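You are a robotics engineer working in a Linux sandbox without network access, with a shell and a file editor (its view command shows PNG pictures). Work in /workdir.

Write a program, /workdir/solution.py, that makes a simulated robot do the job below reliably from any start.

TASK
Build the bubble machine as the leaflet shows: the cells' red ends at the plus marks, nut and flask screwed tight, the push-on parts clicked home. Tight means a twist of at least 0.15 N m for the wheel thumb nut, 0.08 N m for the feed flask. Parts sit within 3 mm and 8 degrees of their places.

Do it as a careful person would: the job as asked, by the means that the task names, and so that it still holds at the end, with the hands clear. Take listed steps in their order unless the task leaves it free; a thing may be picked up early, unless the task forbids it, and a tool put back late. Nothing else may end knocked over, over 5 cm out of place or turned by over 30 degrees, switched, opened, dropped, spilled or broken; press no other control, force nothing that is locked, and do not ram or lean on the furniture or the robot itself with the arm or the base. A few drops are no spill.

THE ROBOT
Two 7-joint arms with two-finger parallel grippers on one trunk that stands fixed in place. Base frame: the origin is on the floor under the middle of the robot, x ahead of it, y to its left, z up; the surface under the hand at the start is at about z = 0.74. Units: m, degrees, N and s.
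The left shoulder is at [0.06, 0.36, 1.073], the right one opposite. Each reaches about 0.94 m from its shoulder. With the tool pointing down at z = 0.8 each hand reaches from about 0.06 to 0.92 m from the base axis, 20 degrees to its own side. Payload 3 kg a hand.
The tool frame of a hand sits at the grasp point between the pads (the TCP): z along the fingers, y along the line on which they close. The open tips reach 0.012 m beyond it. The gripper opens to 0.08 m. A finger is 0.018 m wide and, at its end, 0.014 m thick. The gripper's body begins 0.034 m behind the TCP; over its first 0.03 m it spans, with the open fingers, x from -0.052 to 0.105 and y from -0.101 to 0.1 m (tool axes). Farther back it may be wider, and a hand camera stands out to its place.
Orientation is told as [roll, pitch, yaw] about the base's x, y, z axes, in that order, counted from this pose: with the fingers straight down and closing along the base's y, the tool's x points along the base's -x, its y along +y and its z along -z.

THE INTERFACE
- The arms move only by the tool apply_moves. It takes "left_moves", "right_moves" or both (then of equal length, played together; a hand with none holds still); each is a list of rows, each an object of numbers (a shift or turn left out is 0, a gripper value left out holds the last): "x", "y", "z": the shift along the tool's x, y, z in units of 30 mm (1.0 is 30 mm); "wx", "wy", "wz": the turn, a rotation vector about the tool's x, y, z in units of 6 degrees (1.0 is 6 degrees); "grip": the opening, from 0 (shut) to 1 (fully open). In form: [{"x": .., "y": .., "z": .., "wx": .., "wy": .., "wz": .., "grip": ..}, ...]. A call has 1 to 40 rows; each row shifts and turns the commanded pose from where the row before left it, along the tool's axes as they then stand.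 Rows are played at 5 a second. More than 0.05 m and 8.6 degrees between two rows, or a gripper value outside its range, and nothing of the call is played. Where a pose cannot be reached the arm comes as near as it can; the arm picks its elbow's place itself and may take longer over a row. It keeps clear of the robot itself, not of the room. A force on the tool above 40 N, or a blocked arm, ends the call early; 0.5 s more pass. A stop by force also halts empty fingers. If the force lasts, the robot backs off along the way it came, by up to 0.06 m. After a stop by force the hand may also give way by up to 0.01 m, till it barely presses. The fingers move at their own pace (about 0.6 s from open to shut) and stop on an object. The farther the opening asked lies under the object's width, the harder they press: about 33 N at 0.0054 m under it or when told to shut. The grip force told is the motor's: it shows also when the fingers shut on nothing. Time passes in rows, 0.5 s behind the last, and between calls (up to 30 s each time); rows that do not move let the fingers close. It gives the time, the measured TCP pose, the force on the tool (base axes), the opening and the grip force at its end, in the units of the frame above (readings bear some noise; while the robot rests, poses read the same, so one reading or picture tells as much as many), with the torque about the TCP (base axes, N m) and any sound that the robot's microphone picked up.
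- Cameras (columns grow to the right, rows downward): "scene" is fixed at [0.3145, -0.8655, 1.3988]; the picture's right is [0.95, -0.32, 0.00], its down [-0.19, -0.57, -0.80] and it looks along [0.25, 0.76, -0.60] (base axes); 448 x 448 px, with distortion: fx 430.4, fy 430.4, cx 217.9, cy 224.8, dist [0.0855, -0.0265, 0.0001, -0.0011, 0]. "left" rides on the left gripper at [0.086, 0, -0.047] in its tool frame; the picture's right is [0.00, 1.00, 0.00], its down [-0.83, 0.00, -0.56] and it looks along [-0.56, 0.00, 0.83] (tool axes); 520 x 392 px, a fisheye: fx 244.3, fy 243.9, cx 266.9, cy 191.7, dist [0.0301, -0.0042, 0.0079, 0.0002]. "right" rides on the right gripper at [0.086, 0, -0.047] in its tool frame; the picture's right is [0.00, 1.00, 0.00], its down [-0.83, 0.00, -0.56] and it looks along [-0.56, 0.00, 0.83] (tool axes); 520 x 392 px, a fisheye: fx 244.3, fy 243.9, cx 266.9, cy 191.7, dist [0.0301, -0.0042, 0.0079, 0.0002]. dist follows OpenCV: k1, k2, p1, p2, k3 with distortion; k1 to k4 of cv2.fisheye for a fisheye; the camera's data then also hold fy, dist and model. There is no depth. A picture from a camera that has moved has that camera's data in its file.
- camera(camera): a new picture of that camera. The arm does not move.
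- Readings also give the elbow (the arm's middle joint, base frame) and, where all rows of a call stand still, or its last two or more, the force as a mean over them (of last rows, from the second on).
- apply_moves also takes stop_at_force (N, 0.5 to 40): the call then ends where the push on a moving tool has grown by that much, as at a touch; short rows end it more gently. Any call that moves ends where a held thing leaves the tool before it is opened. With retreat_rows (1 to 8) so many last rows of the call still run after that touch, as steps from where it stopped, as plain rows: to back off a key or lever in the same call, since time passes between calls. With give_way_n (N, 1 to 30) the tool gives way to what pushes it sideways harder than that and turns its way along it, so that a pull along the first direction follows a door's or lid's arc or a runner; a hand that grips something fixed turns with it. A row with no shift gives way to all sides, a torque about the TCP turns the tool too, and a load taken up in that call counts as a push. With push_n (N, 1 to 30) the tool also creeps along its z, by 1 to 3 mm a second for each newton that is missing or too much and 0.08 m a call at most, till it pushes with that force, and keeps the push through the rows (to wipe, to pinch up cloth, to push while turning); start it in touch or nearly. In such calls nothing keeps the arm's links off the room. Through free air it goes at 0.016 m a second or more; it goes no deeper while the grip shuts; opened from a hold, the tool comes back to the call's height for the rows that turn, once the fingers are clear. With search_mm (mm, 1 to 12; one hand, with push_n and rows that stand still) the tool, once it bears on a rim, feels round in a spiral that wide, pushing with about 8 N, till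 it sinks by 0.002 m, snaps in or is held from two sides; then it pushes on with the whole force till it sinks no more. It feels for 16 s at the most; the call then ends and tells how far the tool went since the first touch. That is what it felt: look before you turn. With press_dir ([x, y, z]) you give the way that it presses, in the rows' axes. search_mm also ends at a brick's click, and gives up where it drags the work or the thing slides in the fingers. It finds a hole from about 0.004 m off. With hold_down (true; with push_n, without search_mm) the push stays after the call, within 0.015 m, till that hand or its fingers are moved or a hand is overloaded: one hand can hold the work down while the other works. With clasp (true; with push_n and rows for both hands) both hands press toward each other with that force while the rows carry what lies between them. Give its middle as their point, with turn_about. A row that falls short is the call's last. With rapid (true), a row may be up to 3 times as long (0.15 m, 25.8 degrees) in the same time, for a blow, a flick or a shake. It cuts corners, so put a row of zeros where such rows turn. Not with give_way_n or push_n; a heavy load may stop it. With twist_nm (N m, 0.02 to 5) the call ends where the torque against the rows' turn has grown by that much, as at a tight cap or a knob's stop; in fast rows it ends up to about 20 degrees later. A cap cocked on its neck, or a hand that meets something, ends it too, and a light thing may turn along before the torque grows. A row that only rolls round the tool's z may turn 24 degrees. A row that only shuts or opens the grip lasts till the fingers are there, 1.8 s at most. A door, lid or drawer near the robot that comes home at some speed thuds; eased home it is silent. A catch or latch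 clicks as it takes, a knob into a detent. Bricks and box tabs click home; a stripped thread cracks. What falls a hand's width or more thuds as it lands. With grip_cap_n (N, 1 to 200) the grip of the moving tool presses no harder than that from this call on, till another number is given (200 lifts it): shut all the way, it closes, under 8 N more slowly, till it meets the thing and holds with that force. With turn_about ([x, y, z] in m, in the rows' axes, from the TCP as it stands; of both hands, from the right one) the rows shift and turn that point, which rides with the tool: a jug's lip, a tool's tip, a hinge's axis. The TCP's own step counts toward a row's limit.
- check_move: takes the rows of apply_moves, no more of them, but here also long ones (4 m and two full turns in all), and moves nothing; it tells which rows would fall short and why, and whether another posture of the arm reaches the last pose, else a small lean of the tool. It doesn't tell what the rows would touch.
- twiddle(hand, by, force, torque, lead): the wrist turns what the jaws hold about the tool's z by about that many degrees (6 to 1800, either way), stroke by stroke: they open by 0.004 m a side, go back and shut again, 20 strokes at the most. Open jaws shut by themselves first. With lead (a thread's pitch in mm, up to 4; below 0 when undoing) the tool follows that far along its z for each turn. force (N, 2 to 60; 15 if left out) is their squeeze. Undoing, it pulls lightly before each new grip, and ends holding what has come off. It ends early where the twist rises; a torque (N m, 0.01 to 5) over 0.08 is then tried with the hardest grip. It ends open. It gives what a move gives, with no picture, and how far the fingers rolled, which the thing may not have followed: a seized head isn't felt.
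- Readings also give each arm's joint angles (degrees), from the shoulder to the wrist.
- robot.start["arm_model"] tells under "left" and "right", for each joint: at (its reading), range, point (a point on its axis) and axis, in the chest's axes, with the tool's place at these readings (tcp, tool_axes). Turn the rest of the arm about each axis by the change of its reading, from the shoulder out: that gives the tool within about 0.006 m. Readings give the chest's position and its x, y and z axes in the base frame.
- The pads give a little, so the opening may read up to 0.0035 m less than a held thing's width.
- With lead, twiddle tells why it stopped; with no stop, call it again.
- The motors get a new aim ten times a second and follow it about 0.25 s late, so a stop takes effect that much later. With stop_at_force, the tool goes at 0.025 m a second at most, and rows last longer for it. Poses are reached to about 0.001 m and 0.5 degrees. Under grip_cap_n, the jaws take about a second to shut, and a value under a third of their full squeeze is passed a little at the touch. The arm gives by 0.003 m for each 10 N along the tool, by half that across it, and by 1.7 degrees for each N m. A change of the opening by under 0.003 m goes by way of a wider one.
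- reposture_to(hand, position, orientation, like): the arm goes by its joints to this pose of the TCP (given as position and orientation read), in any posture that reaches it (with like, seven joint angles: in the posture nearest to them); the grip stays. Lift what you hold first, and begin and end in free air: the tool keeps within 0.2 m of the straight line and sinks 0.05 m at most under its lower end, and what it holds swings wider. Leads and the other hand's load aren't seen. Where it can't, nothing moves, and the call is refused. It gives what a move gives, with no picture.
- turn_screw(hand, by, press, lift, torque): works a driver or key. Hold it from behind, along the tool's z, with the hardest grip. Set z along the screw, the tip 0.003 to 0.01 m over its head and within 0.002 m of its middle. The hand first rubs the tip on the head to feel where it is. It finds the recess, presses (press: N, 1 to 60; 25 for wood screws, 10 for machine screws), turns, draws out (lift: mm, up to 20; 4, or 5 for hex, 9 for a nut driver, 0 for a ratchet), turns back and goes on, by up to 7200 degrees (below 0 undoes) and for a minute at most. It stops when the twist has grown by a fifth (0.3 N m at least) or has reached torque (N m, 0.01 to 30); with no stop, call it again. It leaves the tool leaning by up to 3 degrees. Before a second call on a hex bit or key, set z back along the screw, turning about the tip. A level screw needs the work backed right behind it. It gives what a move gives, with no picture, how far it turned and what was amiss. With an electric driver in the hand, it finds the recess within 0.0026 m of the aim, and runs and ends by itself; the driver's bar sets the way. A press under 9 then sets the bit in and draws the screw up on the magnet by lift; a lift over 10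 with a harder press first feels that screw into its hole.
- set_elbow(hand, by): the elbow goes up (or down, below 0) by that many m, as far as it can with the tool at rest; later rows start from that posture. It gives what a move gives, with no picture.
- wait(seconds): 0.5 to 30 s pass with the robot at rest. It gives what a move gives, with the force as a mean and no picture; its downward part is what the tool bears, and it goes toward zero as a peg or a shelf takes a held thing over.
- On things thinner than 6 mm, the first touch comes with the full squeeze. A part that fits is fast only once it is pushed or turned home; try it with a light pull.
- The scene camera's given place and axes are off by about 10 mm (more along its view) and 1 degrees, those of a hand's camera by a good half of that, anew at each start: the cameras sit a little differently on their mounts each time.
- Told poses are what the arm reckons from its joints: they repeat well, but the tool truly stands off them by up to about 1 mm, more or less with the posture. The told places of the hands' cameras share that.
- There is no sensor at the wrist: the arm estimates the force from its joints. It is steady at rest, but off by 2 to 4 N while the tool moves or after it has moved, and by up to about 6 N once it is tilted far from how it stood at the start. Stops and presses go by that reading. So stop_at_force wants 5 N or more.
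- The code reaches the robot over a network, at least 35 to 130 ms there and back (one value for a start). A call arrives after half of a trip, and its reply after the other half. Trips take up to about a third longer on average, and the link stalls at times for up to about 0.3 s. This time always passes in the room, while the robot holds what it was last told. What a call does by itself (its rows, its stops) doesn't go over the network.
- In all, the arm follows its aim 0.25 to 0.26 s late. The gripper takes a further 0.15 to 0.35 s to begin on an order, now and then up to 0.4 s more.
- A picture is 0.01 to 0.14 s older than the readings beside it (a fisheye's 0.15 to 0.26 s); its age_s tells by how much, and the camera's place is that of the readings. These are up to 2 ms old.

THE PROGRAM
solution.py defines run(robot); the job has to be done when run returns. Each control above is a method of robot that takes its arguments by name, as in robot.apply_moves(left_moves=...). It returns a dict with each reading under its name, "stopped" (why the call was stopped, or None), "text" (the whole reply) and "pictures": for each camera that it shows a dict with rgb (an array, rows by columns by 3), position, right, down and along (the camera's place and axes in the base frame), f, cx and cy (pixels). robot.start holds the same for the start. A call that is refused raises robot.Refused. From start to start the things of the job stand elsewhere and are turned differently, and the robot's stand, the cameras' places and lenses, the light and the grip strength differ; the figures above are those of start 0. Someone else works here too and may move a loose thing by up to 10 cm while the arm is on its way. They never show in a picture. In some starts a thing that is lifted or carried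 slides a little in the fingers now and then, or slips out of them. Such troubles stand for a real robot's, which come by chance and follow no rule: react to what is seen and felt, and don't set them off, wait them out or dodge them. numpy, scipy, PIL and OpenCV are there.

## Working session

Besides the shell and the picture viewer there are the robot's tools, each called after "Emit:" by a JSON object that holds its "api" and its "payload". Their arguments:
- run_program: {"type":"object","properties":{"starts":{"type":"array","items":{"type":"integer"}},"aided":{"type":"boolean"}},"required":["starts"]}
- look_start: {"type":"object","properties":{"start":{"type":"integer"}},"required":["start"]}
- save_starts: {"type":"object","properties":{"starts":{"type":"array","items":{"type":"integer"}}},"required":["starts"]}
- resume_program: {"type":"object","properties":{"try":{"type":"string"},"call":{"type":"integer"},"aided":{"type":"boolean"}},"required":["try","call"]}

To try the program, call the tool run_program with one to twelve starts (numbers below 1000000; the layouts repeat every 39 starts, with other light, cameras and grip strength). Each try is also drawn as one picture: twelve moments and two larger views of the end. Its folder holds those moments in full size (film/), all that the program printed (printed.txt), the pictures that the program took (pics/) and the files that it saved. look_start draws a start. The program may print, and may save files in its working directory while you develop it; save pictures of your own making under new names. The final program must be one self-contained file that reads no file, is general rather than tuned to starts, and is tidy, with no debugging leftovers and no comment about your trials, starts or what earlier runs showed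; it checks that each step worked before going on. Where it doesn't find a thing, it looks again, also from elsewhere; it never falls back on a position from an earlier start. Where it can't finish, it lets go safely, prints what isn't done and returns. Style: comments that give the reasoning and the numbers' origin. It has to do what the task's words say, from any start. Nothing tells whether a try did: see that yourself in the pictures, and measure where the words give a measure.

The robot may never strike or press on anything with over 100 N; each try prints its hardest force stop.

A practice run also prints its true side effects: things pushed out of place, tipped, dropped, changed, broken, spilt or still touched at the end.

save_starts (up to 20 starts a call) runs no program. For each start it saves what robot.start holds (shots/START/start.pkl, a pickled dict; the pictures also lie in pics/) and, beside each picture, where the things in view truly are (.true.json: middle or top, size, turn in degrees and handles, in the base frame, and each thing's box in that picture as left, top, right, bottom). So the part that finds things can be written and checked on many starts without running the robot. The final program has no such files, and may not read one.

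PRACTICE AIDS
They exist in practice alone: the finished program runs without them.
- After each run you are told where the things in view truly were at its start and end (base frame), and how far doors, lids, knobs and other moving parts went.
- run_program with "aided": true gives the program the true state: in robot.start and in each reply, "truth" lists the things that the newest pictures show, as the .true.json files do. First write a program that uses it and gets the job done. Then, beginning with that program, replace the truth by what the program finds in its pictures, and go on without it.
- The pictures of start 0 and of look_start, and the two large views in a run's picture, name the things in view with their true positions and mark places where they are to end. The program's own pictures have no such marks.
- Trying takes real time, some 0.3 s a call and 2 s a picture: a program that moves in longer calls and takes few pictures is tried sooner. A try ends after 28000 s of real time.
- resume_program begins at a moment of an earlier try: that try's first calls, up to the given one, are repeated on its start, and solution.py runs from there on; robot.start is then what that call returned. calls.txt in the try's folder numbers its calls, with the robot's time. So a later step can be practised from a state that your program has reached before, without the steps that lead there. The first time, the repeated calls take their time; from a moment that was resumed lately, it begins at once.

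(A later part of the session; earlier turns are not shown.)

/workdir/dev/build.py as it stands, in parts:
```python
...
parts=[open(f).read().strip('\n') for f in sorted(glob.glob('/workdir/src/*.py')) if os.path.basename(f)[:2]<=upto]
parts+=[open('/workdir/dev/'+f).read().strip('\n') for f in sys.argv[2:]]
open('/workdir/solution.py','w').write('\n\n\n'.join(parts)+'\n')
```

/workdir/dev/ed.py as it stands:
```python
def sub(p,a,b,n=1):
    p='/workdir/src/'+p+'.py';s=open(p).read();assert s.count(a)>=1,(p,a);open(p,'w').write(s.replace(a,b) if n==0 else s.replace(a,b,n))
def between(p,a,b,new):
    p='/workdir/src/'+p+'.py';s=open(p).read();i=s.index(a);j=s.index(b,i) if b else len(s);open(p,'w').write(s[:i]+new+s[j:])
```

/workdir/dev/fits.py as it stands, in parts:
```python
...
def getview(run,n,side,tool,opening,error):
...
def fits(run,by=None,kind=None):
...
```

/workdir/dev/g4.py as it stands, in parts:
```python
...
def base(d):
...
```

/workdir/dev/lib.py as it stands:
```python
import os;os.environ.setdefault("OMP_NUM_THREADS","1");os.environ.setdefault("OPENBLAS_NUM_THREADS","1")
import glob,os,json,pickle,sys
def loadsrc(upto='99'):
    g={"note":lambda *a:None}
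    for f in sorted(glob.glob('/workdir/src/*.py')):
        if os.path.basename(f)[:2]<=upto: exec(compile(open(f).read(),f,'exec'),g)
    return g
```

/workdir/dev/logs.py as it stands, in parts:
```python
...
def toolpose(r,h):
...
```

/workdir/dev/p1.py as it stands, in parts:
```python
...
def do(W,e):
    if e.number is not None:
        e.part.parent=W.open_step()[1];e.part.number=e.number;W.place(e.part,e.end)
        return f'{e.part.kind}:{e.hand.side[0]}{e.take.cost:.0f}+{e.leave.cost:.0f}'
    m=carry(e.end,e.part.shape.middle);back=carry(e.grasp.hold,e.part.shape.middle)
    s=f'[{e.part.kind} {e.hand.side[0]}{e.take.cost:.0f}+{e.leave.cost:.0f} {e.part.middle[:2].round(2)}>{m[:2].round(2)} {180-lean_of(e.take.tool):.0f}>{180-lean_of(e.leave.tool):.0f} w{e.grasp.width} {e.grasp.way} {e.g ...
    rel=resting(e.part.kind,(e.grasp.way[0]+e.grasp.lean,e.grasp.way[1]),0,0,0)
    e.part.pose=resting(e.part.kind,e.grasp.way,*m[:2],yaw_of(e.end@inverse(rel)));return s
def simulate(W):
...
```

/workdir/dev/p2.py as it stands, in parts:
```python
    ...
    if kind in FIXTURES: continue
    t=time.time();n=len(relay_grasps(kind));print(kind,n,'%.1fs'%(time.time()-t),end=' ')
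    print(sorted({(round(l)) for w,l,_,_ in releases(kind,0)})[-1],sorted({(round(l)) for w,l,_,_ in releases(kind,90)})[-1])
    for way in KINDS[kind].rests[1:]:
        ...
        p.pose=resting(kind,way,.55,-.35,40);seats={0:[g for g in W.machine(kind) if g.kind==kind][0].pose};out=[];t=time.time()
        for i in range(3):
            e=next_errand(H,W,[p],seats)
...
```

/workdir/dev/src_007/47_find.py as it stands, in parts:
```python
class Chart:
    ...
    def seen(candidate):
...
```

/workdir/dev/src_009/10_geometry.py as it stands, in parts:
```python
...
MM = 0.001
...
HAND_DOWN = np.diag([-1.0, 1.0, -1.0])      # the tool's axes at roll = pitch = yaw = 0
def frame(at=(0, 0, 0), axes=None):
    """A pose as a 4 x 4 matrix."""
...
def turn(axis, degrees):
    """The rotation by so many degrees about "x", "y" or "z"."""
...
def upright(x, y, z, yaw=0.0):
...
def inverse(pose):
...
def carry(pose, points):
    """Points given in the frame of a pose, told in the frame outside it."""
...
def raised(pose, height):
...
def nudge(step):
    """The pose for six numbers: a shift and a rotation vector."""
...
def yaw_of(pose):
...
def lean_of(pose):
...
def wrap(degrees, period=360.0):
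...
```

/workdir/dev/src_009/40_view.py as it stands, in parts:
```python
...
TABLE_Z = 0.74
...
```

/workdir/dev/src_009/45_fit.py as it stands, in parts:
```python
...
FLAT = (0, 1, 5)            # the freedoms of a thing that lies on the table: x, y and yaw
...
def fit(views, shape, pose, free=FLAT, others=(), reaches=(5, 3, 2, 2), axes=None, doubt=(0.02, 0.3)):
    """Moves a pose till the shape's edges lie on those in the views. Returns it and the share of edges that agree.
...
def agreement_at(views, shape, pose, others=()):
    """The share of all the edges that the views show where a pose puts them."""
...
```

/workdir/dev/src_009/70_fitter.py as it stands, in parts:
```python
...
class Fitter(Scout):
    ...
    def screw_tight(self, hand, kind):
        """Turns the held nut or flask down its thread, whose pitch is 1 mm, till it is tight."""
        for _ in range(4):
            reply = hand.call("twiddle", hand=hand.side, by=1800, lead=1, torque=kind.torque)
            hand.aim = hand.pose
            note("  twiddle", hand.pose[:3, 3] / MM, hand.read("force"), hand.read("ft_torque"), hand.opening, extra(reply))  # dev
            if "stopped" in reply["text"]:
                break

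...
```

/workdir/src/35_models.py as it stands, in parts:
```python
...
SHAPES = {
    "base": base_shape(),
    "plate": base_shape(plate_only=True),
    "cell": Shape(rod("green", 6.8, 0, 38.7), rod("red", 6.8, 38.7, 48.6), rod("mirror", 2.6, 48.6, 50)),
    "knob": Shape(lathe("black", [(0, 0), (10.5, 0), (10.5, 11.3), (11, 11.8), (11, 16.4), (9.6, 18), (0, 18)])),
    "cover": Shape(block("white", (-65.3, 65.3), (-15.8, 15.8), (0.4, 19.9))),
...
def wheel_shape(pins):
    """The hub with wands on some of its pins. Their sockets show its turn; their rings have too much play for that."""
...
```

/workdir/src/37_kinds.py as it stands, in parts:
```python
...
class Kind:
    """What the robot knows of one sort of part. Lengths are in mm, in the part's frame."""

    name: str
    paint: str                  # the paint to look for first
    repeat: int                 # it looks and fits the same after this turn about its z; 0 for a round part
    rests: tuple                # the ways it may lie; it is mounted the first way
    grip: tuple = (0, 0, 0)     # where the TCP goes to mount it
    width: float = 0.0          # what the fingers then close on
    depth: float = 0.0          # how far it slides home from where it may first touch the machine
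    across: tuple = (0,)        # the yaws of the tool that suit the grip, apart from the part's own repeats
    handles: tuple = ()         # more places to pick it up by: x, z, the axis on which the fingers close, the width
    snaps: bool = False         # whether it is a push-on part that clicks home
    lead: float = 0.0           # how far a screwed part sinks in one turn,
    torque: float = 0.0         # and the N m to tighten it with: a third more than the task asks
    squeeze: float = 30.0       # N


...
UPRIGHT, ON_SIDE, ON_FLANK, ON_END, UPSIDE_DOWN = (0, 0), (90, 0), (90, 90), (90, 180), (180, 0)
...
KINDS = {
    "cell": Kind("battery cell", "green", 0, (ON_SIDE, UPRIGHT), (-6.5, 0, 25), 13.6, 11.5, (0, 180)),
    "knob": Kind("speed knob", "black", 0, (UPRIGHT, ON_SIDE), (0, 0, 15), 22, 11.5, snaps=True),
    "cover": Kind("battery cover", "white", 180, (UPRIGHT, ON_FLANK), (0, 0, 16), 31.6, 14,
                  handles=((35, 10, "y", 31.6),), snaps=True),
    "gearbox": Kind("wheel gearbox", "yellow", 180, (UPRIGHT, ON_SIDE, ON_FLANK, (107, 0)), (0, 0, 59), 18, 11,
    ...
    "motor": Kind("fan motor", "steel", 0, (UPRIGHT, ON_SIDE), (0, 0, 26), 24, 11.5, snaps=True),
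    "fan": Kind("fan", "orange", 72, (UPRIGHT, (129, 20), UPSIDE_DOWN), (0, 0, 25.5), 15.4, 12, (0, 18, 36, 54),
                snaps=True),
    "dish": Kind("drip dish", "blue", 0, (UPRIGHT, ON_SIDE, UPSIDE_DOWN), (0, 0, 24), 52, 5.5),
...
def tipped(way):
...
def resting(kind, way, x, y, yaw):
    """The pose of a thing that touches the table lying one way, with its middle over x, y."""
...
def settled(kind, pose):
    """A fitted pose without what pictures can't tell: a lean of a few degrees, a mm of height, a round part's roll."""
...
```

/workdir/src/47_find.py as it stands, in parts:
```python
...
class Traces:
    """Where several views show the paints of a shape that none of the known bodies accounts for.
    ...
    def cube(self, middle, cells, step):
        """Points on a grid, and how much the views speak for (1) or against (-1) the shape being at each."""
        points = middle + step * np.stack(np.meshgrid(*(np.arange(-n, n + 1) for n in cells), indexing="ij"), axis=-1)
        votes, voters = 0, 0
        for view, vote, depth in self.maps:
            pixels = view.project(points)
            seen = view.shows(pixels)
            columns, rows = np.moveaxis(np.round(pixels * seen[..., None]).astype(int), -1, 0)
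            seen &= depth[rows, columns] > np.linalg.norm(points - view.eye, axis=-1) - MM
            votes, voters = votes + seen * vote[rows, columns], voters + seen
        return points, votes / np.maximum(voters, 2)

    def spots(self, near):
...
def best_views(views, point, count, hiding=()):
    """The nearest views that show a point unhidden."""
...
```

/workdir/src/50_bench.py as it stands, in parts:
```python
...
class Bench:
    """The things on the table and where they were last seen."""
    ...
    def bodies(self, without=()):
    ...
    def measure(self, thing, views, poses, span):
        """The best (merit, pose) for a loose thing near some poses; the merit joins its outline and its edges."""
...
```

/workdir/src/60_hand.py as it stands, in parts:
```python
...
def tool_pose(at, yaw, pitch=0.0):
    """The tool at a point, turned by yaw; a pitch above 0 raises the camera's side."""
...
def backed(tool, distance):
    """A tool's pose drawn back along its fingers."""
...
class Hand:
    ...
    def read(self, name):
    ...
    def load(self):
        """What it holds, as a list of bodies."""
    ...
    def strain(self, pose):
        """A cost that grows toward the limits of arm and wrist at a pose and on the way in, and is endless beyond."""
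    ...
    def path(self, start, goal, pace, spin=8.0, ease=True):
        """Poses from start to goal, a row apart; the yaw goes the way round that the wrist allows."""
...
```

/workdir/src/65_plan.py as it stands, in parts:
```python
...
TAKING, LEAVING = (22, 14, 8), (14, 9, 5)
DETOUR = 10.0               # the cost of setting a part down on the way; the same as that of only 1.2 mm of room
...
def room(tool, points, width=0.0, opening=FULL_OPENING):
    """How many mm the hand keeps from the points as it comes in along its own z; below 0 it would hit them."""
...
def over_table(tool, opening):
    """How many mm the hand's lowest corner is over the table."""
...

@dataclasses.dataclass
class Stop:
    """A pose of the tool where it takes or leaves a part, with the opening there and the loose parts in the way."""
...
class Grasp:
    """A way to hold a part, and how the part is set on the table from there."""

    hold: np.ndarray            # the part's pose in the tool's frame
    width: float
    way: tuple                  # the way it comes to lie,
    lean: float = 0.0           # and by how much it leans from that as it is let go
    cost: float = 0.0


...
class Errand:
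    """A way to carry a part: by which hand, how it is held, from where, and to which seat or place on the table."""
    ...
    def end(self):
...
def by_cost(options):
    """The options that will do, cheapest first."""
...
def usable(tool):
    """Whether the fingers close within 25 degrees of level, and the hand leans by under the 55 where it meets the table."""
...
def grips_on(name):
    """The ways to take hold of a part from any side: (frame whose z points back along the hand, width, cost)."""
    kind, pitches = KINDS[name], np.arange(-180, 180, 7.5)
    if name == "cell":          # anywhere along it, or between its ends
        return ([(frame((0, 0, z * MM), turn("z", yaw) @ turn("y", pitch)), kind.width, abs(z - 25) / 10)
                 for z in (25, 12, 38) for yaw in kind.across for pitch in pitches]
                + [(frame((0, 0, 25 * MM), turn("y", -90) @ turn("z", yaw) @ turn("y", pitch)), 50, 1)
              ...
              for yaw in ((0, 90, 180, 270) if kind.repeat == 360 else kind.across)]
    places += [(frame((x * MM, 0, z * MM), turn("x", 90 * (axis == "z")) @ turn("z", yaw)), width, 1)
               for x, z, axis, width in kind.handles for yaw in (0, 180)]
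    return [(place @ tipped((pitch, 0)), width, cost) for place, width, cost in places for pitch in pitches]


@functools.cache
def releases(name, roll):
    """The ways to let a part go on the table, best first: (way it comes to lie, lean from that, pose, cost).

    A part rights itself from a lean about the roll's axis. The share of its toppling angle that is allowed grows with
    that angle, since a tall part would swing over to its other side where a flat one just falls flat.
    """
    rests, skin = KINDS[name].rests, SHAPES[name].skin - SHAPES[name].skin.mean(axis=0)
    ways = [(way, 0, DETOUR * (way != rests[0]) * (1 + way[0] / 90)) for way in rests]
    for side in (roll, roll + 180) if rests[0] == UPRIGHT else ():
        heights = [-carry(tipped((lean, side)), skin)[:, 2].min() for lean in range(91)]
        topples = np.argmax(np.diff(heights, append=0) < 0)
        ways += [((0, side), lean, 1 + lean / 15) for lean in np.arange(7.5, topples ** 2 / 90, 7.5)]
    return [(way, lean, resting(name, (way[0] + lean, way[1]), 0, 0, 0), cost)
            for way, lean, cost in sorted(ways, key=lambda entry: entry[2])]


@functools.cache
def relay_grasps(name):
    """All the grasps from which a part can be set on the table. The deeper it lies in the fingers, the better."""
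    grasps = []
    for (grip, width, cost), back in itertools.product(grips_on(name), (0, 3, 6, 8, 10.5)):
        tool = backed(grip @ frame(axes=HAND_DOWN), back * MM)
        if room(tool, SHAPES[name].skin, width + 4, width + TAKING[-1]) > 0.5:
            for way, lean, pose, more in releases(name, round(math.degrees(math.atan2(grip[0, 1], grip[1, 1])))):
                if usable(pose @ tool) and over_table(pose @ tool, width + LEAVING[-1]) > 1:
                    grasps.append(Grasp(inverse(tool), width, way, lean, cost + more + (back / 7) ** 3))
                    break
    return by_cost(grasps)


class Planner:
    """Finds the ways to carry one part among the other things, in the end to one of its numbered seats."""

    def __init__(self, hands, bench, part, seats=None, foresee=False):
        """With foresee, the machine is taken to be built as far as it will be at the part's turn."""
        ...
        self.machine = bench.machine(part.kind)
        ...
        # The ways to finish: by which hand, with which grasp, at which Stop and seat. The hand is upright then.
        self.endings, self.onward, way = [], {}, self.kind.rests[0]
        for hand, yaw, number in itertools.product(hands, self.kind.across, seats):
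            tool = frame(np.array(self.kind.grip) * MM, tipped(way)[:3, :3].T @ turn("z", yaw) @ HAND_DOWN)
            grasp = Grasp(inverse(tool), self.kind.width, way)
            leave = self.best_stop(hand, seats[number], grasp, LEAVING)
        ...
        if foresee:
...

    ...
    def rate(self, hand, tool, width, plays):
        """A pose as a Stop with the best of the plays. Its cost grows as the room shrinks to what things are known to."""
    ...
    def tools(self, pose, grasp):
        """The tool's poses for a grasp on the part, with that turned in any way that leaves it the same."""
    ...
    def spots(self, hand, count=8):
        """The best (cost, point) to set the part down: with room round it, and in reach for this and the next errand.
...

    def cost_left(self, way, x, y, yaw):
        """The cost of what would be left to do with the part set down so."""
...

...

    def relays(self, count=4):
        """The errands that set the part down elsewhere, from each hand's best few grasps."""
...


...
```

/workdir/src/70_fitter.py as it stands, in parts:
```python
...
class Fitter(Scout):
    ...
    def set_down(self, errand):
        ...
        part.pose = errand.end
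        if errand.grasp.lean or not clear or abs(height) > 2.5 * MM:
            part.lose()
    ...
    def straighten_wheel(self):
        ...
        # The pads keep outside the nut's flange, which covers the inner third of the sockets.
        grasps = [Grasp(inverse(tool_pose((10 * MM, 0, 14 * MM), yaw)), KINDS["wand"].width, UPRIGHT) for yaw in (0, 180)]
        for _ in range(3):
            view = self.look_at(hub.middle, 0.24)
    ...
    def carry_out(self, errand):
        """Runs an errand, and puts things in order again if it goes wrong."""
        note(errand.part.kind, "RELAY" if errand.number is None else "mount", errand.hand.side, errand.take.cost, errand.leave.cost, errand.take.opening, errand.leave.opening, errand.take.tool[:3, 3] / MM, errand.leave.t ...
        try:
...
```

```bash
cd /workdir && cat > /tmp/e3.py <<'E'
import sys;sys.path.insert(0,'/workdir/dev')
from ed import *
between('65_plan','    way: tuple                  # the way it comes','@dataclasses.dataclass\nclass Errand','''    released: np.ndarray        # its pose over the origin as it is let go, which may lean,
    rest: np.ndarray            # and as it then comes to lie
    cost: float = 0.0


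''')
between('65_plan','    places += [(frame((x * MM','class Planner','''    places += [(frame((x * MM, 0, z * MM), turn("x", 90 * (axis == "z")) @ turn("z", yaw)), width, 1)
               for x, z, axis, width in kind.handles
               for yaw in {(yaw + half) % 360 for yaw in kind.across for half in (0, 180)}]
    return [(place @ tipped((pitch, 0)), width, cost) for place, width, cost in places for pitch in pitches]


@functools.cache
def releases(name, across):
    """The ways to let a part go on the table with the fingers closed along one of its axes: (cost, released, rest).

    It may lean about that axis and fall to rest by itself. The share of its toppling angle that is allowed grows with
    that angle, since a tall part would swing over to its other side where a flat one just falls flat.
    """
    kind, shape, options = KINDS[name], SHAPES[name], []
    for (rank, (lean, roll)), half in itertools.product(enumerate(kind.rests), (0, 180)):
        rest = resting(name, (lean, roll + half), 0, 0, 0)
        if half and kind.repeat not in (0, 180) or abs(rest[2, :3] @ across) > 0.2:
            continue
        options.append((2 * DETOUR * rank, rest, rest))
        for side in (-1, 1):
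            poses = [rest @ nudge(np.r_[0, 0, 0, side * math.radians(angle) * np.array(across)]) for angle in range(91)]
            # It falls back for as long as leaning lifts its middle; the first 5 degrees pass over the model's bumps.
            heights = [np.mean(z) - np.min(z) for z in (carry(pose, shape.skin)[:, 2] for pose in poses)]
            topples = 5 + np.argmax(np.diff(heights[5:], append=0) < 0)
            for angle in range(7, topples ** 2 // 90 + 1, 7):
                released = raised(poses[angle], TABLE_Z - carry(poses[angle], shape.skin)[:, 2].min())
                options.append((2 * DETOUR * rank + 1 + angle / 15, released, rest))
    return sorted(options, key=lambda option: option[0])


@functools.cache
def relay_grasps(name):
    """All the grasps from which a part can be set on the table. The deeper it lies in the fingers, the better."""
    grasps = []
    for (grip, width, cost), back in itertools.product(grips_on(name), (0, 3, 6, 8, 10, 12)):
        tool = backed(grip @ frame(axes=HAND_DOWN), back * MM)
        if room(tool, SHAPES[name].skin, width + 4, width + TAKING[-1]) > 0.5:
            for more, released, rest in releases(name, tuple(grip[:3, 1].round(6))):
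                if usable(released @ tool) and over_table(released @ tool, width + LEAVING[-1]) > 1:
                    grasps.append(Grasp(inverse(tool), width, released, rest, cost + more + (back / 7) ** 3))
                    break
    return by_cost(grasps)


''')
sub('65_plan','''        self.endings, self.onward, way = [], {}, self.kind.rests[0]
''','''        self.endings, rest = [], resting(part.kind, self.kind.rests[0], 0, 0, 0)
''')
sub('65_plan','''tipped(way)[:3, :3].T @ turn("z", yaw) @ HAND_DOWN)
            grasp = Grasp(inverse(tool), self.kind.width, way)''','''rest[:3, :3].T @ turn("z", yaw) @ HAND_DOWN)
            grasp = Grasp(inverse(tool), self.kind.width, rest, rest)''')
between('65_plan','    def cost_left','    def relays','''    def cost_left(self, pose):
        """The cost of what would be left to do with the part set down so."""
        return min([2 * DETOUR, *(hand.strain(tool) + leave.cost for hand, grasp, leave, _ in self.endings
                                  for tool in self.tools(pose, grasp))])

    def set_downs(self, hand, grasp, take):
        """The errands that set the part down at a free spot from one grasp."""
        for (cost, (x, y, _)), yaw in itertools.product(self.spots(hand), range(0, 360, 30)):
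            place = upright(x, y, 0, yaw)
            leave = self.rate(hand, place @ grasp.released @ inverse(grasp.hold), grasp.width, LEAVING)
            if leave.cost < math.inf:
                leave.cost += cost + self.cost_left(place @ grasp.rest)
                yield Errand(hand, self.part, grasp, take, leave)

''')
sub('70_fitter','if errand.grasp.lean or not clear','if errand.grasp.released is not errand.grasp.rest or not clear')
sub('70_fitter',', errand.grasp.way, errand.grasp.lean)  # dev',', errand.grasp.width, lean_of(errand.grasp.released), lean_of(errand.grasp.rest))  # dev')
sub('70_fitter','''        grasps = [Grasp(inverse(tool_pose((10 * MM, 0, 14 * MM), yaw)), KINDS["wand"].width, UPRIGHT) for yaw in (0, 180)]
''','''        grasps = [Grasp(inverse(tool_pose((10 * MM, 0, 14 * MM), yaw)), KINDS["wand"].width) for yaw in (0, 180)]
''')
sub('65_plan','''    released: np.ndarray        # its pose over the origin as it is let go, which may lean,
    rest: np.ndarray            # and as it then comes to lie''','''    released: np.ndarray = None     # its pose over the origin as it is let go, which may lean,
    rest: np.ndarray = None         # and as it then comes to lie''')
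sub('65_plan','''    hold: np.ndarray            # the part's pose in the tool's frame
    width: float
    released''','''    hold: np.ndarray                # the part's pose in the tool's frame
    width: float
    released''')
sub('37_kinds','''(UPRIGHT, ON_FLANK), (0, 0, 16), 31.6, 14,
                  handles=((35, 10, "y", 31.6),)''','''(UPRIGHT, ON_END, ON_FLANK, UPSIDE_DOWN), (0, 0, 16), 31.6, 14,
                  handles=((50, 10, "y", 31.6), (50, 10, "z", 19.5))''')
sub('37_kinds','''(UPRIGHT, (129, 20), UPSIDE_DOWN), (0, 0, 25.5), 15.4, 12, (0, 18, 36, 54),
                snaps=True)''','''(UPRIGHT, (129, 20)), (0, 0, 25.5), 15.4, 12, (0, 18, 36, 54),
                ((0, 21, "y", 15.4),), snaps=True)''')
sub('37_kinds','# the ways it may lie; it is mounted the first way','# the ways it may lie, from the one it is mounted in to the farthest from that')
E
python /tmp/e3.py && cd dev && python - <<'E'
s=open('p1.py').read()
s=s.replace("{e.grasp.way} {e.grasp.lean}]","{lean_of(e.grasp.released):.0f}>{lean_of(e.grasp.rest):.0f}]").replace("    rel=resting(e.part.kind,(e.grasp.way[0]+e.grasp.lean,e.grasp.way[1]),0,0,0)\n","").replace("e.part.pose=resting(e.part.kind,e.grasp.way,*m[:2],yaw_of(e.end@inverse(rel)))","e.part.pose=settled(e.part.kind,e.end@inverse(e.grasp.released)@e.grasp.rest)")
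open('p1.py','w').write(s)
s=open('p2.py').read()
s=s.replace(",end=' ')\n    print(sorted({(round(l)) for w,l,_,_ in releases(kind,0)})[-1],sorted({(round(l)) for w,l,_,_ in releases(kind,90)})[-1])",")").replace("range(3)","range(4)")
open('p2.py','w').write(s)
E
python p2.py
```

```text
['motor']
cell 1655 0.6s
     (0, 0) 0s [r4+3  22>46 w13.6 69>90 tcp[-1.  0. 28.]] OK
knob 164 0.1s
     (90, 0) 3s [r6+2  45>31 w22 14>0 tcp[-6.  0. 13.]] OK
cover 896 0.3s
     (90, 180) 0s [r4+4  52>30 w31.6 7>0 tcp[-2.  0. 10.]] OK
     (90, 90) 1s [r23+20  38>52 w19.5 90>90 tcp[52.  2. 10.]] [r4+4  52>30 w31.6 7>0 tcp[-2.  0. 10.]] OK
     (180, 0) 1s [r22+20  37>52 w31.6 90>90 tcp[-4.  0.  3.]] [r4+4  52>30 w31.6 7>0 tcp[-2.  0. 10.]] OK
gearbox 480 0.3s
     (90, 0) 1s [r3+1  45>45 w18 0>0 tcp[-4.  0. 55.]] OK
     (90, 90) 1s [r3+1  45>45 w18 0>0 tcp[-0. -4. 55.]] OK
     (107, 0) 1s [r4+1  54>52 w18 0>0 tcp[-6.  0. 56.]] OK
motor 288 0.1s
     (90, 0) 2s [r5+1  45>31 w24 14>0 tcp[-4.  0. 22.]] OK
fan 1068 0.4s
     (129, 20) 2s [r12+1  32>41 w15.4 56>0 tcp[11.  4. 19.]] OK
dish 288 0.1s
     (90, 0) 2s [r4+2  52>30 w52 7>0 tcp[ 0.  0. 16.]] OK
     (180, 0) 2s [r24+20  30>53 w52 97>90 tcp[4. 0. 9.]] [r2+2  37>52 w52 0>0 tcp[ 2.  0. 18.]] OK
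duct 179 0.1s
     (90, 0) 2s [r2+1  47>45 w57 0>0 tcp[-2.  0. 44.]] OK
wick 251 0.1s
     (90, 0) 2s [r3+1  45>45 w26 0>0 tcp[-4.  0. 44.]] OK
hub 17 0.1s
     (180, 0) 0s NONE
wand 1379 0.4s
     (90, 180) 0s [r5+1  45>31 w33.6 14>0 tcp[46. -0.  4.]] OK
     (90, 101) 1s [r23+20  26>52 w3.1 90>90 tcp[43.  0.  2.]] [r4+2  15>54 w33.6 21>0 tcp[43.  0.  2.]] OK
     (90, -101) 1s [r23+20  26>52 w3.1 90>90 tcp[43.  0.  2.]] [r5+1  45>31 w33.6 14>0 tcp[46. -0.  4.]] OK
     (169, 0) 0s [r11+2  42>51 w14 77>0 tcp[-8.  0. -0.]] OK
nut 608 0.2s
     (180, 0) 4s [r21+20  0>0 w59.3 180>180 tcp[0. 0. 1.]] [r21+20  0>0 w59.3 180>180 tcp[0. 0. 1.]] [r21+20  0>0 w59.3 180>180 tcp[0. 0. 1.]] [r21+20  0>0 w59.3 180>180 tcp[0. 0. 1.]]
arm 1319 0.4s
     (90, 180) 1s [r5+4  52>30 w29.4 7>0 tcp[54. -0. 10.]] OK
     (90, 96) 1s [r23+20  32>52 w16 90>90 tcp[54.  2.  8.]] [r5+3  30>53 w29.4 7>0 tcp[55.  0. 10.]] OK
     (90, -96) 1s [r23+20  31>52 w16 90>90 tcp[54. -2.  8.]] [r5+3  30>53 w29.4 7>0 tcp[55.  0. 10.]] OK
     (180, 0) 1s [r81+20  0>0 w17.8 180>180 tcp[-0.  0.  1.]] [r81+20  0>0 w17.8 180>180 tcp[-0.  0.  1.]] [r81+20  0>0 w17.8 180>180 tcp[-0.  0.  1.]] [r81+20  0>0 w17.8 180>180 tcp[-0.  0.  1.]]
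flask 248 0.1s
     (90, 0) 2s [r2+1  45>45 w34 0>0 tcp[-2.  0. 44.]] OK
     (180, 0) 2s [r24+20  52>30 w34 97>90 tcp[-0.  0. 42.]] [r2+1  45>45 w34 0>0 tcp[-2.  0. 44.]] OK
```

```bash
cd /workdir && cat > /tmp/e4.py <<'E'
import sys;sys.path.insert(0,'/workdir/dev')
from ed import *
between('65_plan','    def cost_left','    def relays','''    def sequels(self, rest):
        """The ways to take the part up again from a rest over the origin: (cost of what follows, hand, tool's pose)."""
        relays = ((2 * DETOUR + grasp.cost, hand, tool) for grasp in relay_grasps(self.part.kind)
                  for tool in self.tools(rest, grasp) if over_table(tool, grasp.width + TAKING[-1]) > 1
                  for hand in self.hands)
        return [*((leave.cost, hand, tool) for hand, grasp, leave, _ in self.endings for tool in self.tools(rest, grasp)),
                *itertools.islice(relays, 16)]

    def set_downs(self, hand, grasp, take):
        """The errands that set the part down at a free spot from one grasp."""
        sequels = self.sequels(grasp.rest)
        for (cost, (x, y, _)), yaw in itertools.product(self.spots(hand), range(0, 360, 30)):
            place = upright(x, y, 0, yaw)
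            leave = self.rate(hand, place @ grasp.released @ inverse(grasp.hold), grasp.width, LEAVING)
            if leave.cost < math.inf:
                leave.cost += cost + min([20 * DETOUR, *(more + one.strain(place @ tool) for more, one, tool in sequels)])
                yield Errand(hand, self.part, grasp, take, leave)

''')
E
python /tmp/e4.py && cd dev && python p2.py arm wand nut knob flask && python p1.py | cut -c1-700
```

```text
['motor']
arm 1319 0.7s
     (90, 180) 2s [r5+4  52>30 w29.4 7>0 tcp[54. -0. 10.]] OK
     (90, 96) 4s [r23+23  32>52 w16 90>90 tcp[54.  2.  8.]] [r4+3  30>53 w29.4 7>0 tcp[55.  0. 10.]] OK
     (90, -96) 4s [r23+23  31>52 w16 90>90 tcp[54. -2.  8.]] [r4+3  30>53 w29.4 7>0 tcp[55.  0. 10.]] OK
     (180, 0) 4s [r81+47  0>0 w17.8 180>180 tcp[-0.  0.  1.]] [l28+23  38>52 w29.4 90>90 tcp[59. -0. -2.]] [r4+3  30>53 w29.4 7>0 tcp[55.  0. 10.]] OK
wand 1379 0.5s
     (90, 180) 2s [r5+1  45>31 w33.6 14>0 tcp[46. -0.  4.]] OK
     (90, 101) 2s [r23+23  26>52 w3.1 90>90 tcp[43.  0.  2.]] [r5+1  45>31 w33.6 14>0 tcp[46. -0.  4.]] OK
     (90, -101) 2s [r23+23  26>52 w3.1 90>90 tcp[43.  0.  2.]] [r5+1  45>31 w33.6 14>0 tcp[46. -0.  4.]] OK
     (169, 0) 1s [r11+2  42>51 w14 77>0 tcp[-8.  0. -0.]] OK
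nut 608 0.3s
     (180, 0) 6s [r21+41  0>0 w59.3 180>180 tcp[0. 0. 1.]] [r21+41  0>0 w59.3 180>180 tcp[0. 0. 1.]] [r21+41  0>0 w59.3 180>180 tcp[0. 0. 1.]] [r21+41  0>0 w59.3 180>180 tcp[0. 0. 1.]]
knob 164 0.1s
     (90, 0) 3s [r6+2  45>31 w22 14>0 tcp[-6.  0. 13.]] OK
flask 248 0.1s
     (90, 0) 3s [r2+1  45>45 w34 0>0 tcp[-2.  0. 44.]] OK
     (180, 0) 4s [r24+20  52>30 w34 97>90 tcp[-0.  0. 42.]] [r2+1  45>45 w34 0>0 tcp[-2.  0. 44.]] OK
005_start3
17s cell:r2+2 cell:r6+2 knob:l1+2 cover:r1+4 [wand r2+1 [ 0.66 -0.19]>[ 0.75 -0.51] 0>0 w14 0>0] gearbox:l0+0 motor:r0+1 fan:r0+0 dish:r0+1 duct:l0+1 wick:r1+1 hub:r0+2 wand:r0+3 wand:r1+3 wand:r0+6 wand:r0+6 wand:r1+6 wand:r0+7 nut:r0+1 arm:r1+5 flask:r1+0
005_start8
24s [cell l6+2 [0.5  0.39]>[0.55 0.48] 15>15 w50 90>90] cell:l0+2 cell:l3+2 knob:l0+2 cover:r5+4 [arm l3+5 [0.64 0.05]>[0.74 0.46] 0>0 w17.8 0>0] gearbox:l0+0 motor:l1+1 fan:l1+0 dish:l0+5 duct:l1+1 wick:r0+1 hub:r1+2 wand:r0+3 wand:r0+3 wand:r1+6 wand:l1+6 wand:r1+6 wand:l1+7 nut:r0+1 arm:l1+2 flask:l0+0
005_start9
28s cell:r13+2 [wick r1+2 [0.58 0.1 ]>[ 0.69 -0.5 ] 0>0 w26 0>0] cell:l4+2 knob:r1+1 cover:r2+4 gearbox:l0+0 MOTOR!NONE
005_start16
17s cell:l2+2 cell:l2+2 knob:l0+2 cover:l1+4 [flask l1+2 [0.81 0.06]>[0.76 0.5 ] 15>15 w34 0>0] gearbox:l0+0 motor:l0+1 fan:l1+0 dish:l0+4 [duct l1+1 [0.86 0.39]>[0.75 0.36] 15>15 w57 0>0] duct:l0+1 wick:l0+1 hub:r1+2 wand:r0+3 wand:r0+3 wand:l0+6 wand:r0+6 wand:r1+6 wand:l1+6 nut:r0+1 arm:r1+2 flask:l0+0
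005_start23
38s cell:r1+2 [cell l5+2 [0.53 0.17]>[0.52 0.38] 0>0 w50 90>90] cell:l0+2 knob:l1+2 cover:r1+4 [wick l0+2 [0.61 0.14]>[0.62 0.45] 0>0 w26 0>0] [flask l6+2 [0.63 0.08]>[0.75 0.46] 36>52 w34 0>0] [wand r5+1 [ 0.55 -0.24]>[ 0.5  -0.42] 15>15 w14 0>0] [wand r3+1 [ 0.39 -0.17]>[ 0.48 -0.54] 0>0 w14 0>0] [arm r4+4 [ 0.7  -0.12]>[ 0.76 -0.42] 0>0 w17.8 0>0] gearbox:l0+0 motor:l0+1 fan:l0+0 dish:r1+1 duct:l0+1 wick:l0+1 hub:r0+2 wand:r0+3 wand:l1+3 wand:r0+6 wand:r0+6 wand:r1+6 wand:r1+7 nut:r0+1 arm:r1+2 flask:l0+0
005_start33
12s cell:l1+2 [cell l2+3 [0.51 0.16]>[0.55 0.2 ] 0>0 w13.6 90>90] cell:r1+2 knob:l1+1 cover:r1+4 [wand r5+1 [ 0.52 -0.28]>[ 0.54 -0.33] 15>15 w14 0>0] [arm r2+4 [ 0.7  -0.11]>[0.55 0.15] 0>0 w29.4 0>0] gearbox:r0+0 motor:l0+1 fan:l0+0 dish:r1+1 duct:l0+1 wick:r0+1 hub:r0+2 wand:r0+3 wand:r0+3 wand:r0+6 wand:r0+6 wand:l1+6 wand:r1+6 nut:r0+1 arm:l1+3 flask:l0+0
```

```bash
cd /workdir && grep -n -A12 "TROUBLE" runs/009_start6/notes.txt | cut -c1-170 | sed -n 1,50p; cd dev && cat > t1.py <<'E'
from fits import *
from replay import readlog as rl
import time
run='009_start6';lg=rl(run);F=pickle.load(open(f'../runs/{run}/fits.pkl','rb'))
err={v[1]:v[4] for f in F for v in f['views'] if f['n']>60}
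def viewat(n):
    side=lg[n][1]['camera'];r=lg[n-1][2];return getview(run,n,side,toolpose(r,side),r[side+'_gripper_width'],err[side])
ns=[n for n in range(108,135) if lg[n][0]=='camera'];print(ns)
f=[f for f in F if f['by']=='measure_base' and f['n']<110][-1]
W=Bench();W.base.pose=f['result'][0];left=list(W.parts)
for k,p in f['others']:
    t=next((t for t in left if t.kind==k),None)
    if k=='leaflet': W.leaflet.pose=p
    elif t: t.pose=p;left.remove(t)
print([t.kind for t in left],[t.middle for t in W.parts if t.kind=='cell'])
for n in ns[:5]: print(n,[(t['centre'],t['yaw'],t['tilt']) for t in lg[n][2]['truth'] if 'cell' in t['name'] and 'rack' not in t['name']])
c=[t for t in W.parts if t.kind=='cell'][-1];c.pose=None;c.last_seen=np.array(lg[108][2]['left_position'])
for k in (2,5):
    V=[viewat(n) for n in ns[:k]];t=time.time()
    T=Traces(V,c.shape,W.bodies([c]));print('traces',time.time()-t)
    for spot in itertools.islice(T.spots(c.last_seen),2):
        print('spot',spot,time.time()-t)
        for pose in T.poses(spot):
            m,p=W.measure(c,best_views(V,spot,4,W.bodies([c])),[pose],3*MM);print('  ',(carry(pose,c.shape.middle)/MM).round(0),pose[:3,2].round(2),'->%.2f'%m,(carry(p,c.shape.middle)/MM).round(1),p[:3,2].round(2),'%.1f'%(time.time()-t))
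E
python t1.py
```

```text
38: 88 TROUBLE the left hand was stopped in row 7 (left hand): the held thing left the tool; the commanded pose is now the measured one
39- 93   elbow left 0.19 0.02 0.24
40- 98   search cell 0.88 [456.2 319.3 746.8] 90.00
41- 98 cell mount left 4.54 1.55 35.60 27.60 [456.2 319.3 753.3] [600.4 -73.4 773.6] 0.00 0.03
42-102   hover 0.73 [0.37 0.15 0.00] 0.07
43-105   grip 13.00 [24.7] [-0.6 -0.2 -0.4 5.2 -1.7 -1.2]
44:108 TROUBLE the left hand was stopped in row 5 (left hand): the held thing left the tool; the commanded pose is now the measured one
45-118   search cell 0.40
46-127   search cell 0.40
47-129   elbow right -0.11 -0.05 0.37
48-133   elbow right -0.28 -0.04 0.62
49-147   search cell 0.40
50-150   elbow left -0.16 -0.08 0.41
51-154   elbow left -0.13 -0.02 0.37
52-168   search cell 0.40
53-168 cell NO ERRAND 8
54-168 knob mount right 0.61 1.53 44 36 [576.9 -236.6 755.0] [598.1 57.7 775.0] 0.00 0.03
55-173   hover 0.63 [-0.35 -0.15 0.00] 3.11
56-176   grip 21.10 [24.3] [0.0 -0.1 0.2 0.0 0.0 2.8]
--
84:226 TROUBLE the battery cover wouldn't go home
85-232   hold 0.16 [0.0 -0.3 0.0 -0.8 0.2 3.5] 31.40
86-233   set down [0.24 0.19 0.20]
87-235 cover mount right 0.72 3.60 53.60 45.60 [503.6 -2.6 756.0] [596.7 -42.9 775.4] 0.00 0.02
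88-239   hover 0.93 [-0.13 0.05 0.00] 0.07
89-242   grip 31.40 [24.1] [0.2 0.2 0.0 1.7 5.2 2.3]
90-247   hold 0.85 [0.5 -0.0 -0.1 -0.3 -9.7 -1.6] 31.40
91-247   base 1.00 [1.5 -0.8 -0.1 0.1 0.3 -7.3]
92-249     [0.1 0.6 13.2] [-1.8 0.1 2.1] stopped in row 4 (right hand): the force on the tool changed by as much as was asked; the commanded pose now lies on the row's li
93-250     [-0.1 1.3 11.0] [-2.5 1.8 10.1] 
94-251     [-2.6 0.9 8.2] [1.8 -0.2 3.3] the right tool went since the first touch: [-0.0027, -0.0002, -0.0028] | stopped in row 5 (right hand): it sank and bears again, 
95-252     [-2.1 1.9 7.8] [-4.3 -3.5 22.6] 
96-257   hold 0.13 [-0.1 -0.1 -0.0 0.0 4.4 -3.5] 31.40
--
179:426 TROUBLE the foam wick wouldn't go home
180-430   elbow left -0.14 -0.03 0.69
181-433   hold 0.67 [-2.2 0.3 0.1 -0.1 -0.3 -0.3] 25.10
182-434   set down [0.2 -2.0 2.6]
183-436 wick mount left 0.29 1.28 48 40 [723.7 247.0 788.0] [660.3 -120.1 811.5] 0.00 0.01
184-438   elbow left -0.13 -0.08 1.14
185-441   hover 0.67 [0.9 -1.5 0.0] 2.21
186-444   grip 25.20 [12.3] [-0.4 0.1 0.5 -5.2 -0.0 1.6]
187-449   hold 0.96 [0.3 0.1 -0.0 0.4 0.2 -0.0] 25.20
188-449   base 0.84 [-0.9 1.5 0.6 -0.2 0.1 -1.7]
189-449   parent dish 0.69 0.71 [1.6 -0.2 0.0 0.0 0.0 -0.2] 44.99
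190-451     [0.07 0.26 -0.45] [1.4 2.0 2.0] 
191-455   base 0.92 [-0.0 0.0 0.0 0.2 -0.3 -2.3]
[115, 118, 121, 124, 127, 131]
[] [array([0.45774986, 0.32499746, 0.74675724]), array([ 0.5994637 , -0.00737362,  0.76714399])]
115 [([0.587, -0.075, 0.767], -141.0, 67), ([0.6, -0.008, 0.767], -89.0, 0)]
118 [([0.587, -0.075, 0.767], -141.0, 67), ([0.6, -0.008, 0.767], -89.0, 0)]
121 [([0.587, -0.075, 0.767], -141.0, 67), ([0.6, -0.008, 0.767], -89.0, 0)]
124 [([0.587, -0.075, 0.767], -141.0, 67), ([0.6, -0.008, 0.767], -89.0, 0)]
127 [([0.587, -0.075, 0.767], -141.0, 67), ([0.6, -0.008, 0.767], -89.0, 0)]
traces 0.3596649169921875
spot [ 0.5745 -0.0837  0.77  ] 0.5025076866149902
   [589. -74. 766.] [-0.8  -0.54  0.24] ->0.70 [586.3 -75.4 766.9] [-0.77 -0.63  0.01] 1.9
   [601.   7. 768.] [-0.06 -0.99  0.1 ] ->0.33 [599.3   4.3 766.8] [ 0.03 -1.   -0.03] 2.1
   [598.  -1. 771.] [ 0.01 -1.   -0.08] ->0.64 [599.6  -8.6 766.6] [ 0.02 -1.   -0.02] 2.2
   [588. -77. 759.] [-0.76 -0.4   0.51] ->0.49 [585.3 -79.3 758.9] [-0.78 -0.49  0.38] 2.4
   [587. -73. 767.] [ 0.8   0.58 -0.17] ->0.56 [595.  -68.4 766.9] [ 0.77  0.63 -0.02] 2.6
   [597. -71. 761.] [-0.78 -0.39  0.48] ->0.27 [599.9 -65.7 763.4] [-0.76 -0.46  0.46] 2.7
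spot [ 0.5995 -0.0187  0.765 ] 2.7363028526306152
   [ 586. -101.  769.] [ 0.   -1.   -0.01] ->0.00 [584.7 -97.3 768.9] [ 0.   -1.   -0.01] 4.0
   [ 586. -102.  769.] [ 0.02  1.   -0.09] ->0.00 [584.9 -98.2 769.2] [ 0.02  1.   -0.09] 4.0
   [ 586. -109.  769.] [-0.03 -1.    0.05] ->0.00 [ 590.  -112.8  769. ] [-0.03 -1.    0.05] 4.1
   [588. -93. 770.] [-0.14 -0.99 -0.05] ->0.00 [586.6 -89.6 769.9] [-0.14 -0.99 -0.05] 4.1
   [587. -94. 768.] [0.06 1.   0.06] ->0.00 [583.8 -90.5 768.3] [0.06 1.   0.06] 4.1
   [592. -85. 770.] [-0.4  -0.91 -0.05] ->0.48 [586.4 -75.4 766.9] [-0.77 -0.64 -0.02] 4.3
traces 0.7740578651428223
spot [ 0.5895 -0.0737  0.77  ] 1.0933258533477783
   [600.  -2. 767.] [-0.07 -1.    0.05] ->0.72 [599.6  -8.5 766.5] [ 0.02 -1.   -0.01] 2.8
   [600.  11. 768.] [-0.1  -0.99  0.06] ->0.25 [599.1   9.1 766.9] [ 0.02 -1.   -0.  ] 3.1
   [599.  -1. 767.] [ 0.09  1.   -0.02] ->0.55 [599.4   2.8 766.6] [-0.03  1.    0.02] 3.4
   [600.  24. 768.] [0.   1.   0.08] ->0.30 [598.8  16.  767.4] [-0.04  1.    0.05] 3.7
   [600.  11. 766.] [-0.02  1.    0.05] ->0.53 [599.4   2.9 766.6] [-0.03  1.    0.03] 4.0
   [589. -74. 764.] [-0.76 -0.54  0.35] ->0.70 [586.2 -75.5 766.6] [-0.77 -0.63 -0.  ] 4.4
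spot [0.5995 0.0013 0.77  ] 4.378526210784912
   [601.  -5. 765.] [-0.04 -0.99  0.16] ->0.73 [599.5  -8.5 766.7] [ 0.02 -1.   -0.  ] 5.9
   [598. -11. 764.] [0.06 0.96 0.29] ->0.46 [599.5  -6.9 766.6] [-0.03  1.    0.05] 6.1
   [600.  -7. 770.] [-0.04  0.95 -0.32] ->0.47 [599.5  -7.1 766.8] [-0.02  1.   -0.01] 6.4
   [600.   5. 761.] [-0.06 -0.91  0.41] ->0.24 [599.1  11.1 766.8] [-0.1  -0.96  0.25] 6.7
   [600. -15. 759.] [-0.05  0.86  0.51] ->0.22 [601.8 -22.7 761.5] [-0.19  0.88  0.44] 7.0
   [600. -22. 762.] [-0.06  0.91  0.41] ->0.00 [600.  -18.5 762.1] [-0.06  0.91  0.41] 7.1
```

```bash
cd /workdir/dev && sed -i "s/if t.kind=='cell'\]\[-1\];c.pose=None/if t.kind=='cell'][0];c.pose=None/" t1.py && python t1.py | tail -18 && cat > t2.py <<'E'
from fits import *
from replay import readlog as rl
import time
# hub yaw against truth
for run in ('009_start0','009_start8','009_start23','009_start6'):
    lg=rl(run);seen=set();out=[]
    for f in fits(run,['measure_mounted'],['hub']):
        if f['n'] in seen: continue
        seen.add(f['n']);v=f['V'][0]
        T=[t for t in lg[v.n][2]['truth'] if t['name']=='wheel hub']
        if not T: continue
        hub=f['pose'];O=[];pins=[]
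        for k,p in f['others']:
            l=inverse(hub)@p
            if k=='wand' and abs(l[2,3]-.0035)<.004 and np.hypot(*l[:2,3])<.04: pins.append(round(np.degrees(np.arctan2(l[1,3],l[0,3]))/60)%6)
            else: O.append((SHAPES[k],p))
        shape=wheel_shape(tuple(sorted(pins))) if pins else SHAPES['hub'];found=[];t0=time.time()
        for yaw in (0,-7,7,-14,14,-21,21,-28,28):
            pose,a=fit([v],shape,hub@upright(0,0,0,yaw),FLAT,O,(4,2,2,2,2),doubt=(MM,.1));found.append((agreement_at([v],shape,pose,O),a,wrap(yaw_of(pose)-T[0]['yaw'],60)))
        found.sort(reverse=True);b=found[0];s=next((x for x in found if abs(x[2]-b[2])>3),(0,0,0))
        out.append('%d:%d %.2f/%.2f e%.1f (%.2f %.0f)'%(f['n'],len(pins),*b,s[0],s[2]))
    print(run,'%.1fs'%(time.time()-t0),' | '.join(out))
E
python t2.py
```

```text
   [584. -75. 765.] [0.84 0.45 0.3 ] ->0.38 [586.8 -75.  767. ] [0.77 0.64 0.04] 2.3
   [598. -70. 763.] [-0.8  -0.46  0.39] ->0.28 [591.6 -71.2 767.2] [-0.75 -0.44  0.5 ] 2.5
   [584. -79. 753.] [-0.44 -0.29  0.85] ->0.39 [579.9 -84.6 754.5] [-0.54 -0.19  0.82] 2.6
spot [ 0.7995 -0.1887  0.845 ] 2.641887903213501
   [ 824. -202.  923.] [ 0.16 -0.01 -0.99] ->0.00 [ 820.8 -200.   923.3] [ 0.16 -0.01 -0.99] 4.0
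   [ 825. -202.  926.] [ 0.13 -0.04  0.99] ->0.00 [ 821.6 -198.   926. ] [ 0.13 -0.04  0.99] 4.1
   [ 818. -199.  926.] [-0.13  0.01 -0.99] ->0.00 [ 814.  -196.4  926.5] [-0.13  0.01 -0.99] 4.1
   [ 820. -201.  926.] [-0.32  0.16  0.93] ->0.00 [ 816.6 -197.1  926.5] [-0.32  0.16  0.93] 4.2
   [ 828. -202.  920.] [-0.45  0.14  0.88] ->0.00 [ 824.3 -200.7  920.1] [-0.45  0.14  0.88] 4.3
   [ 818. -199.  935.] [ 0.14 -0.05 -0.99] ->0.00 [ 814.2 -202.9  935. ] [ 0.14 -0.05 -0.99] 4.3
traces 0.8264844417572021
spot [ 0.5895 -0.0737  0.77  ] 1.1781847476959229
   [589. -74. 763.] [-0.75 -0.54  0.37] ->0.70 [586.1 -75.5 766.6] [-0.77 -0.63  0.  ] 2.5
   [596. -67. 760.] [-0.69 -0.53  0.5 ] ->0.23 [606.6 -59.7 764.5] [-0.78 -0.5   0.37] 2.7
   [584. -75. 765.] [0.84 0.5  0.21] ->0.40 [586.7 -75.  766.7] [0.77 0.64 0.07] 2.9
   [586. -78. 757.] [-0.67 -0.37  0.64] ->0.43 [583.8 -81.1 757.1] [-0.73 -0.4   0.55] 3.1
   [587. -74. 769.] [-0.75 -0.57 -0.34] ->0.73 [586.4 -75.3 766.6] [-0.77 -0.64 -0.06] 3.3
   [578. -83. 752.] [-0.17 -0.12  0.98] ->0.00 [576.  -86.3 752. ] [-0.17 -0.12  0.98] 3.4
009_start0 1.2s 331:0 0.70/0.90 e-0.4 (0.50 -6) | 337:1 0.72/0.85 e0.3 (0.49 -6) | 349:1 0.64/0.89 e-1.1 (0.58 -7) | 357:1 0.68/0.88 e-0.6 (0.60 -9) | 365:1 0.63/0.75 e-0.1 (0.58 -8) | 373:2 0.63/0.78 e0.4 (0.42 7) | 385:2 0.78/0.80 e-0.6 (0.67 4) | 393:3 0.73/0.75 e-0.3 (0.49 3) | 405:3 0.62/0.67 e0.2 (0.35 8) | 411:4 0.64/0.72 e-0.4 (0.37 5) | 423:4 0.48/0.55 e-0.0 (0.31 6) | 429:5 0.56/0.62 e0.6 (0.34 6) | 441:5 0.48/0.52 e0.9 (0.26 19) | 449:6 0.53/0.61 e-0.3 (0.27 15) | 461:6 0.52/0.62 e-0.4 (0.29 5) | 470:6 0.67/0.75 e-0.7 (0.31 -9)
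009_start8 1.0s 330:0 0.70/0.92 e-0.3 (0.51 12) | 337:1 0.70/0.87 e-0.3 (0.49 -9) | 349:1 0.77/0.80 e-0.6 (0.63 12) | 355:2 0.67/0.83 e0.3 (0.47 -8) | 367:2 0.65/0.75 e0.6 (0.48 5) | 374:3 0.65/0.83 e0.9 (0.38 9) | 386:3 0.78/0.80 e-0.8 (0.53 6) | 392:4 0.74/0.80 e-0.6 (0.48 6) | 404:4 0.58/0.65 e0.3 (0.36 -6) | 410:5 0.62/0.68 e0.5 (0.38 -5) | 422:5 0.67/0.70 e0.0 (0.37 -6) | 428:6 0.70/0.76 e0.5 (0.37 7) | 458:6 0.63/0.78 e0.7 (0.33 7) | 467:6 0.71/0.82 e0.5 (0.33 -6)
009_start23 2.0s 372:0 0.65/1.00 e0.3 (0.55 9) | 378:1 0.59/0.83 e0.7 (0.39 8) | 473:1 0.64/0.87 e0.7 (0.40 -5) | 479:2 0.58/0.73 e0.8 (0.36 7) | 493:2 0.52/0.76 e2.3 (0.42 -2) | 499:3 0.53/0.69 e-0.2 (0.37 -3) | 512:3 0.71/0.75 e-1.7 (0.49 6) | 519:4 0.57/0.60 e0.6 (0.36 -15) | 533:4 0.40/0.48 e0.9 (0.20 19) | 539:5 0.52/0.62 e0.0 (0.30 -6) | 551:5 0.57/0.61 e-0.4 (0.33 -5) | 558:6 0.62/0.69 e-0.2 (0.32 -10) | 570:6 0.54/0.67 e-0.1 (0.27 5) | 580:6 0.72/0.84 e0.0 (0.29 -15)
009_start6 1.0s 486:0 0.67/0.86 e-0.3 (0.47 -6) | 492:1 0.67/0.85 e-0.0 (0.41 10) | 504:1 0.69/0.91 e0.0 (0.57 8) | 511:2 0.63/0.70 e0.1 (0.41 7) | 523:2 0.57/0.65 e0.5 (0.34 -7) | 529:3 0.62/0.72 e-0.6 (0.35 7) | 541:3 0.62/0.73 e0.4 (0.43 -4) | 547:4 0.53/0.64 e0.1 (0.32 -4) | 559:4 0.55/0.55 e-0.2 (0.16 5) | 567:4 0.49/0.55 e-0.1 (0.28 -6) | 574:5 0.60/0.69 e0.1 (0.33 6) | 586:5 0.51/0.52 e0.8 (0.31 -15) | 592:6 0.64/0.66 e-0.2 (0.36 7) | 604:6 0.50/0.61 e-0.2 (0.25 8) | 613:6 0.66/0.76 e0.2 (0.34 -5)
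```

```bash
cd /workdir && python - <<'E'
import sys;sys.path.insert(0,'/workdir/dev')
from ed import *
sub('47_find','''        return points, votes / np.maximum(voters, 2)
''','''        # What no view sees is most likely inside something else.
        return points, np.where(voters, votes / np.maximum(voters, 2), -0.5)
''')
E
cd dev && python t1.py | tail -23 | grep -v " ->0.00"
```

```text
traces 0.3929927349090576
spot [ 0.5745 -0.0837  0.77  ] 0.5437681674957275
   [589. -76. 767.] [-0.82 -0.55  0.15] ->0.71 [586.3 -75.4 766.9] [-0.77 -0.63 -0.  ] 2.1
   [587. -74. 768.] [ 0.8   0.59 -0.08] ->0.56 [595.  -68.3 767. ] [ 0.77  0.64 -0.01] 2.3
   [583. -74. 765.] [0.85 0.36 0.38] ->0.36 [586.8 -75.  767. ] [0.77 0.63 0.06] 2.5
   [588. -77. 773.] [-0.78 -0.41 -0.48] ->0.51 [588.  -76.3 770.4] [-0.82 -0.42 -0.37] 2.7
   [583. -75. 774.] [ 0.81  0.49 -0.32] ->0.33 [587.  -74.9 767.2] [ 0.77  0.63 -0.03] 2.9
   [590. -78. 775.] [ 0.51  0.71 -0.48] ->0.34 [594.  -72.4 771.9] [ 0.54  0.74 -0.4 ] 3.1
spot [ 0.7995 -0.1887  0.845 ] 3.0817346572875977
traces 0.5848174095153809
spot [ 0.5895 -0.0737  0.77  ] 0.8697779178619385
   [588. -75. 767.] [-0.81 -0.58  0.09] ->0.76 [586.2 -75.4 766.6] [-0.77 -0.64 -0.02] 2.3
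   [586. -75. 767.] [0.8  0.6  0.04] ->0.43 [586.8 -75.  766.8] [0.77 0.64 0.03] 2.5
   [588. -76. 771.] [-0.82 -0.44 -0.37] ->0.69 [586.4 -75.3 766.6] [-0.77 -0.64 -0.07] 2.8
   [584. -79. 774.] [ 0.68  0.66 -0.32] ->0.38 [586.9 -74.9 766.9] [ 0.77  0.64 -0.01] 3.0
   [584. -82. 775.] [-0.65 -0.17 -0.74] ->0.37 [587.9 -76.4 774.2] [-0.68 -0.37 -0.63] 3.2
   [580. -80. 765.] [0.75 0.56 0.34] ->0.36 [586.8 -75.  766.6] [0.76 0.64 0.1 ] 3.4
```

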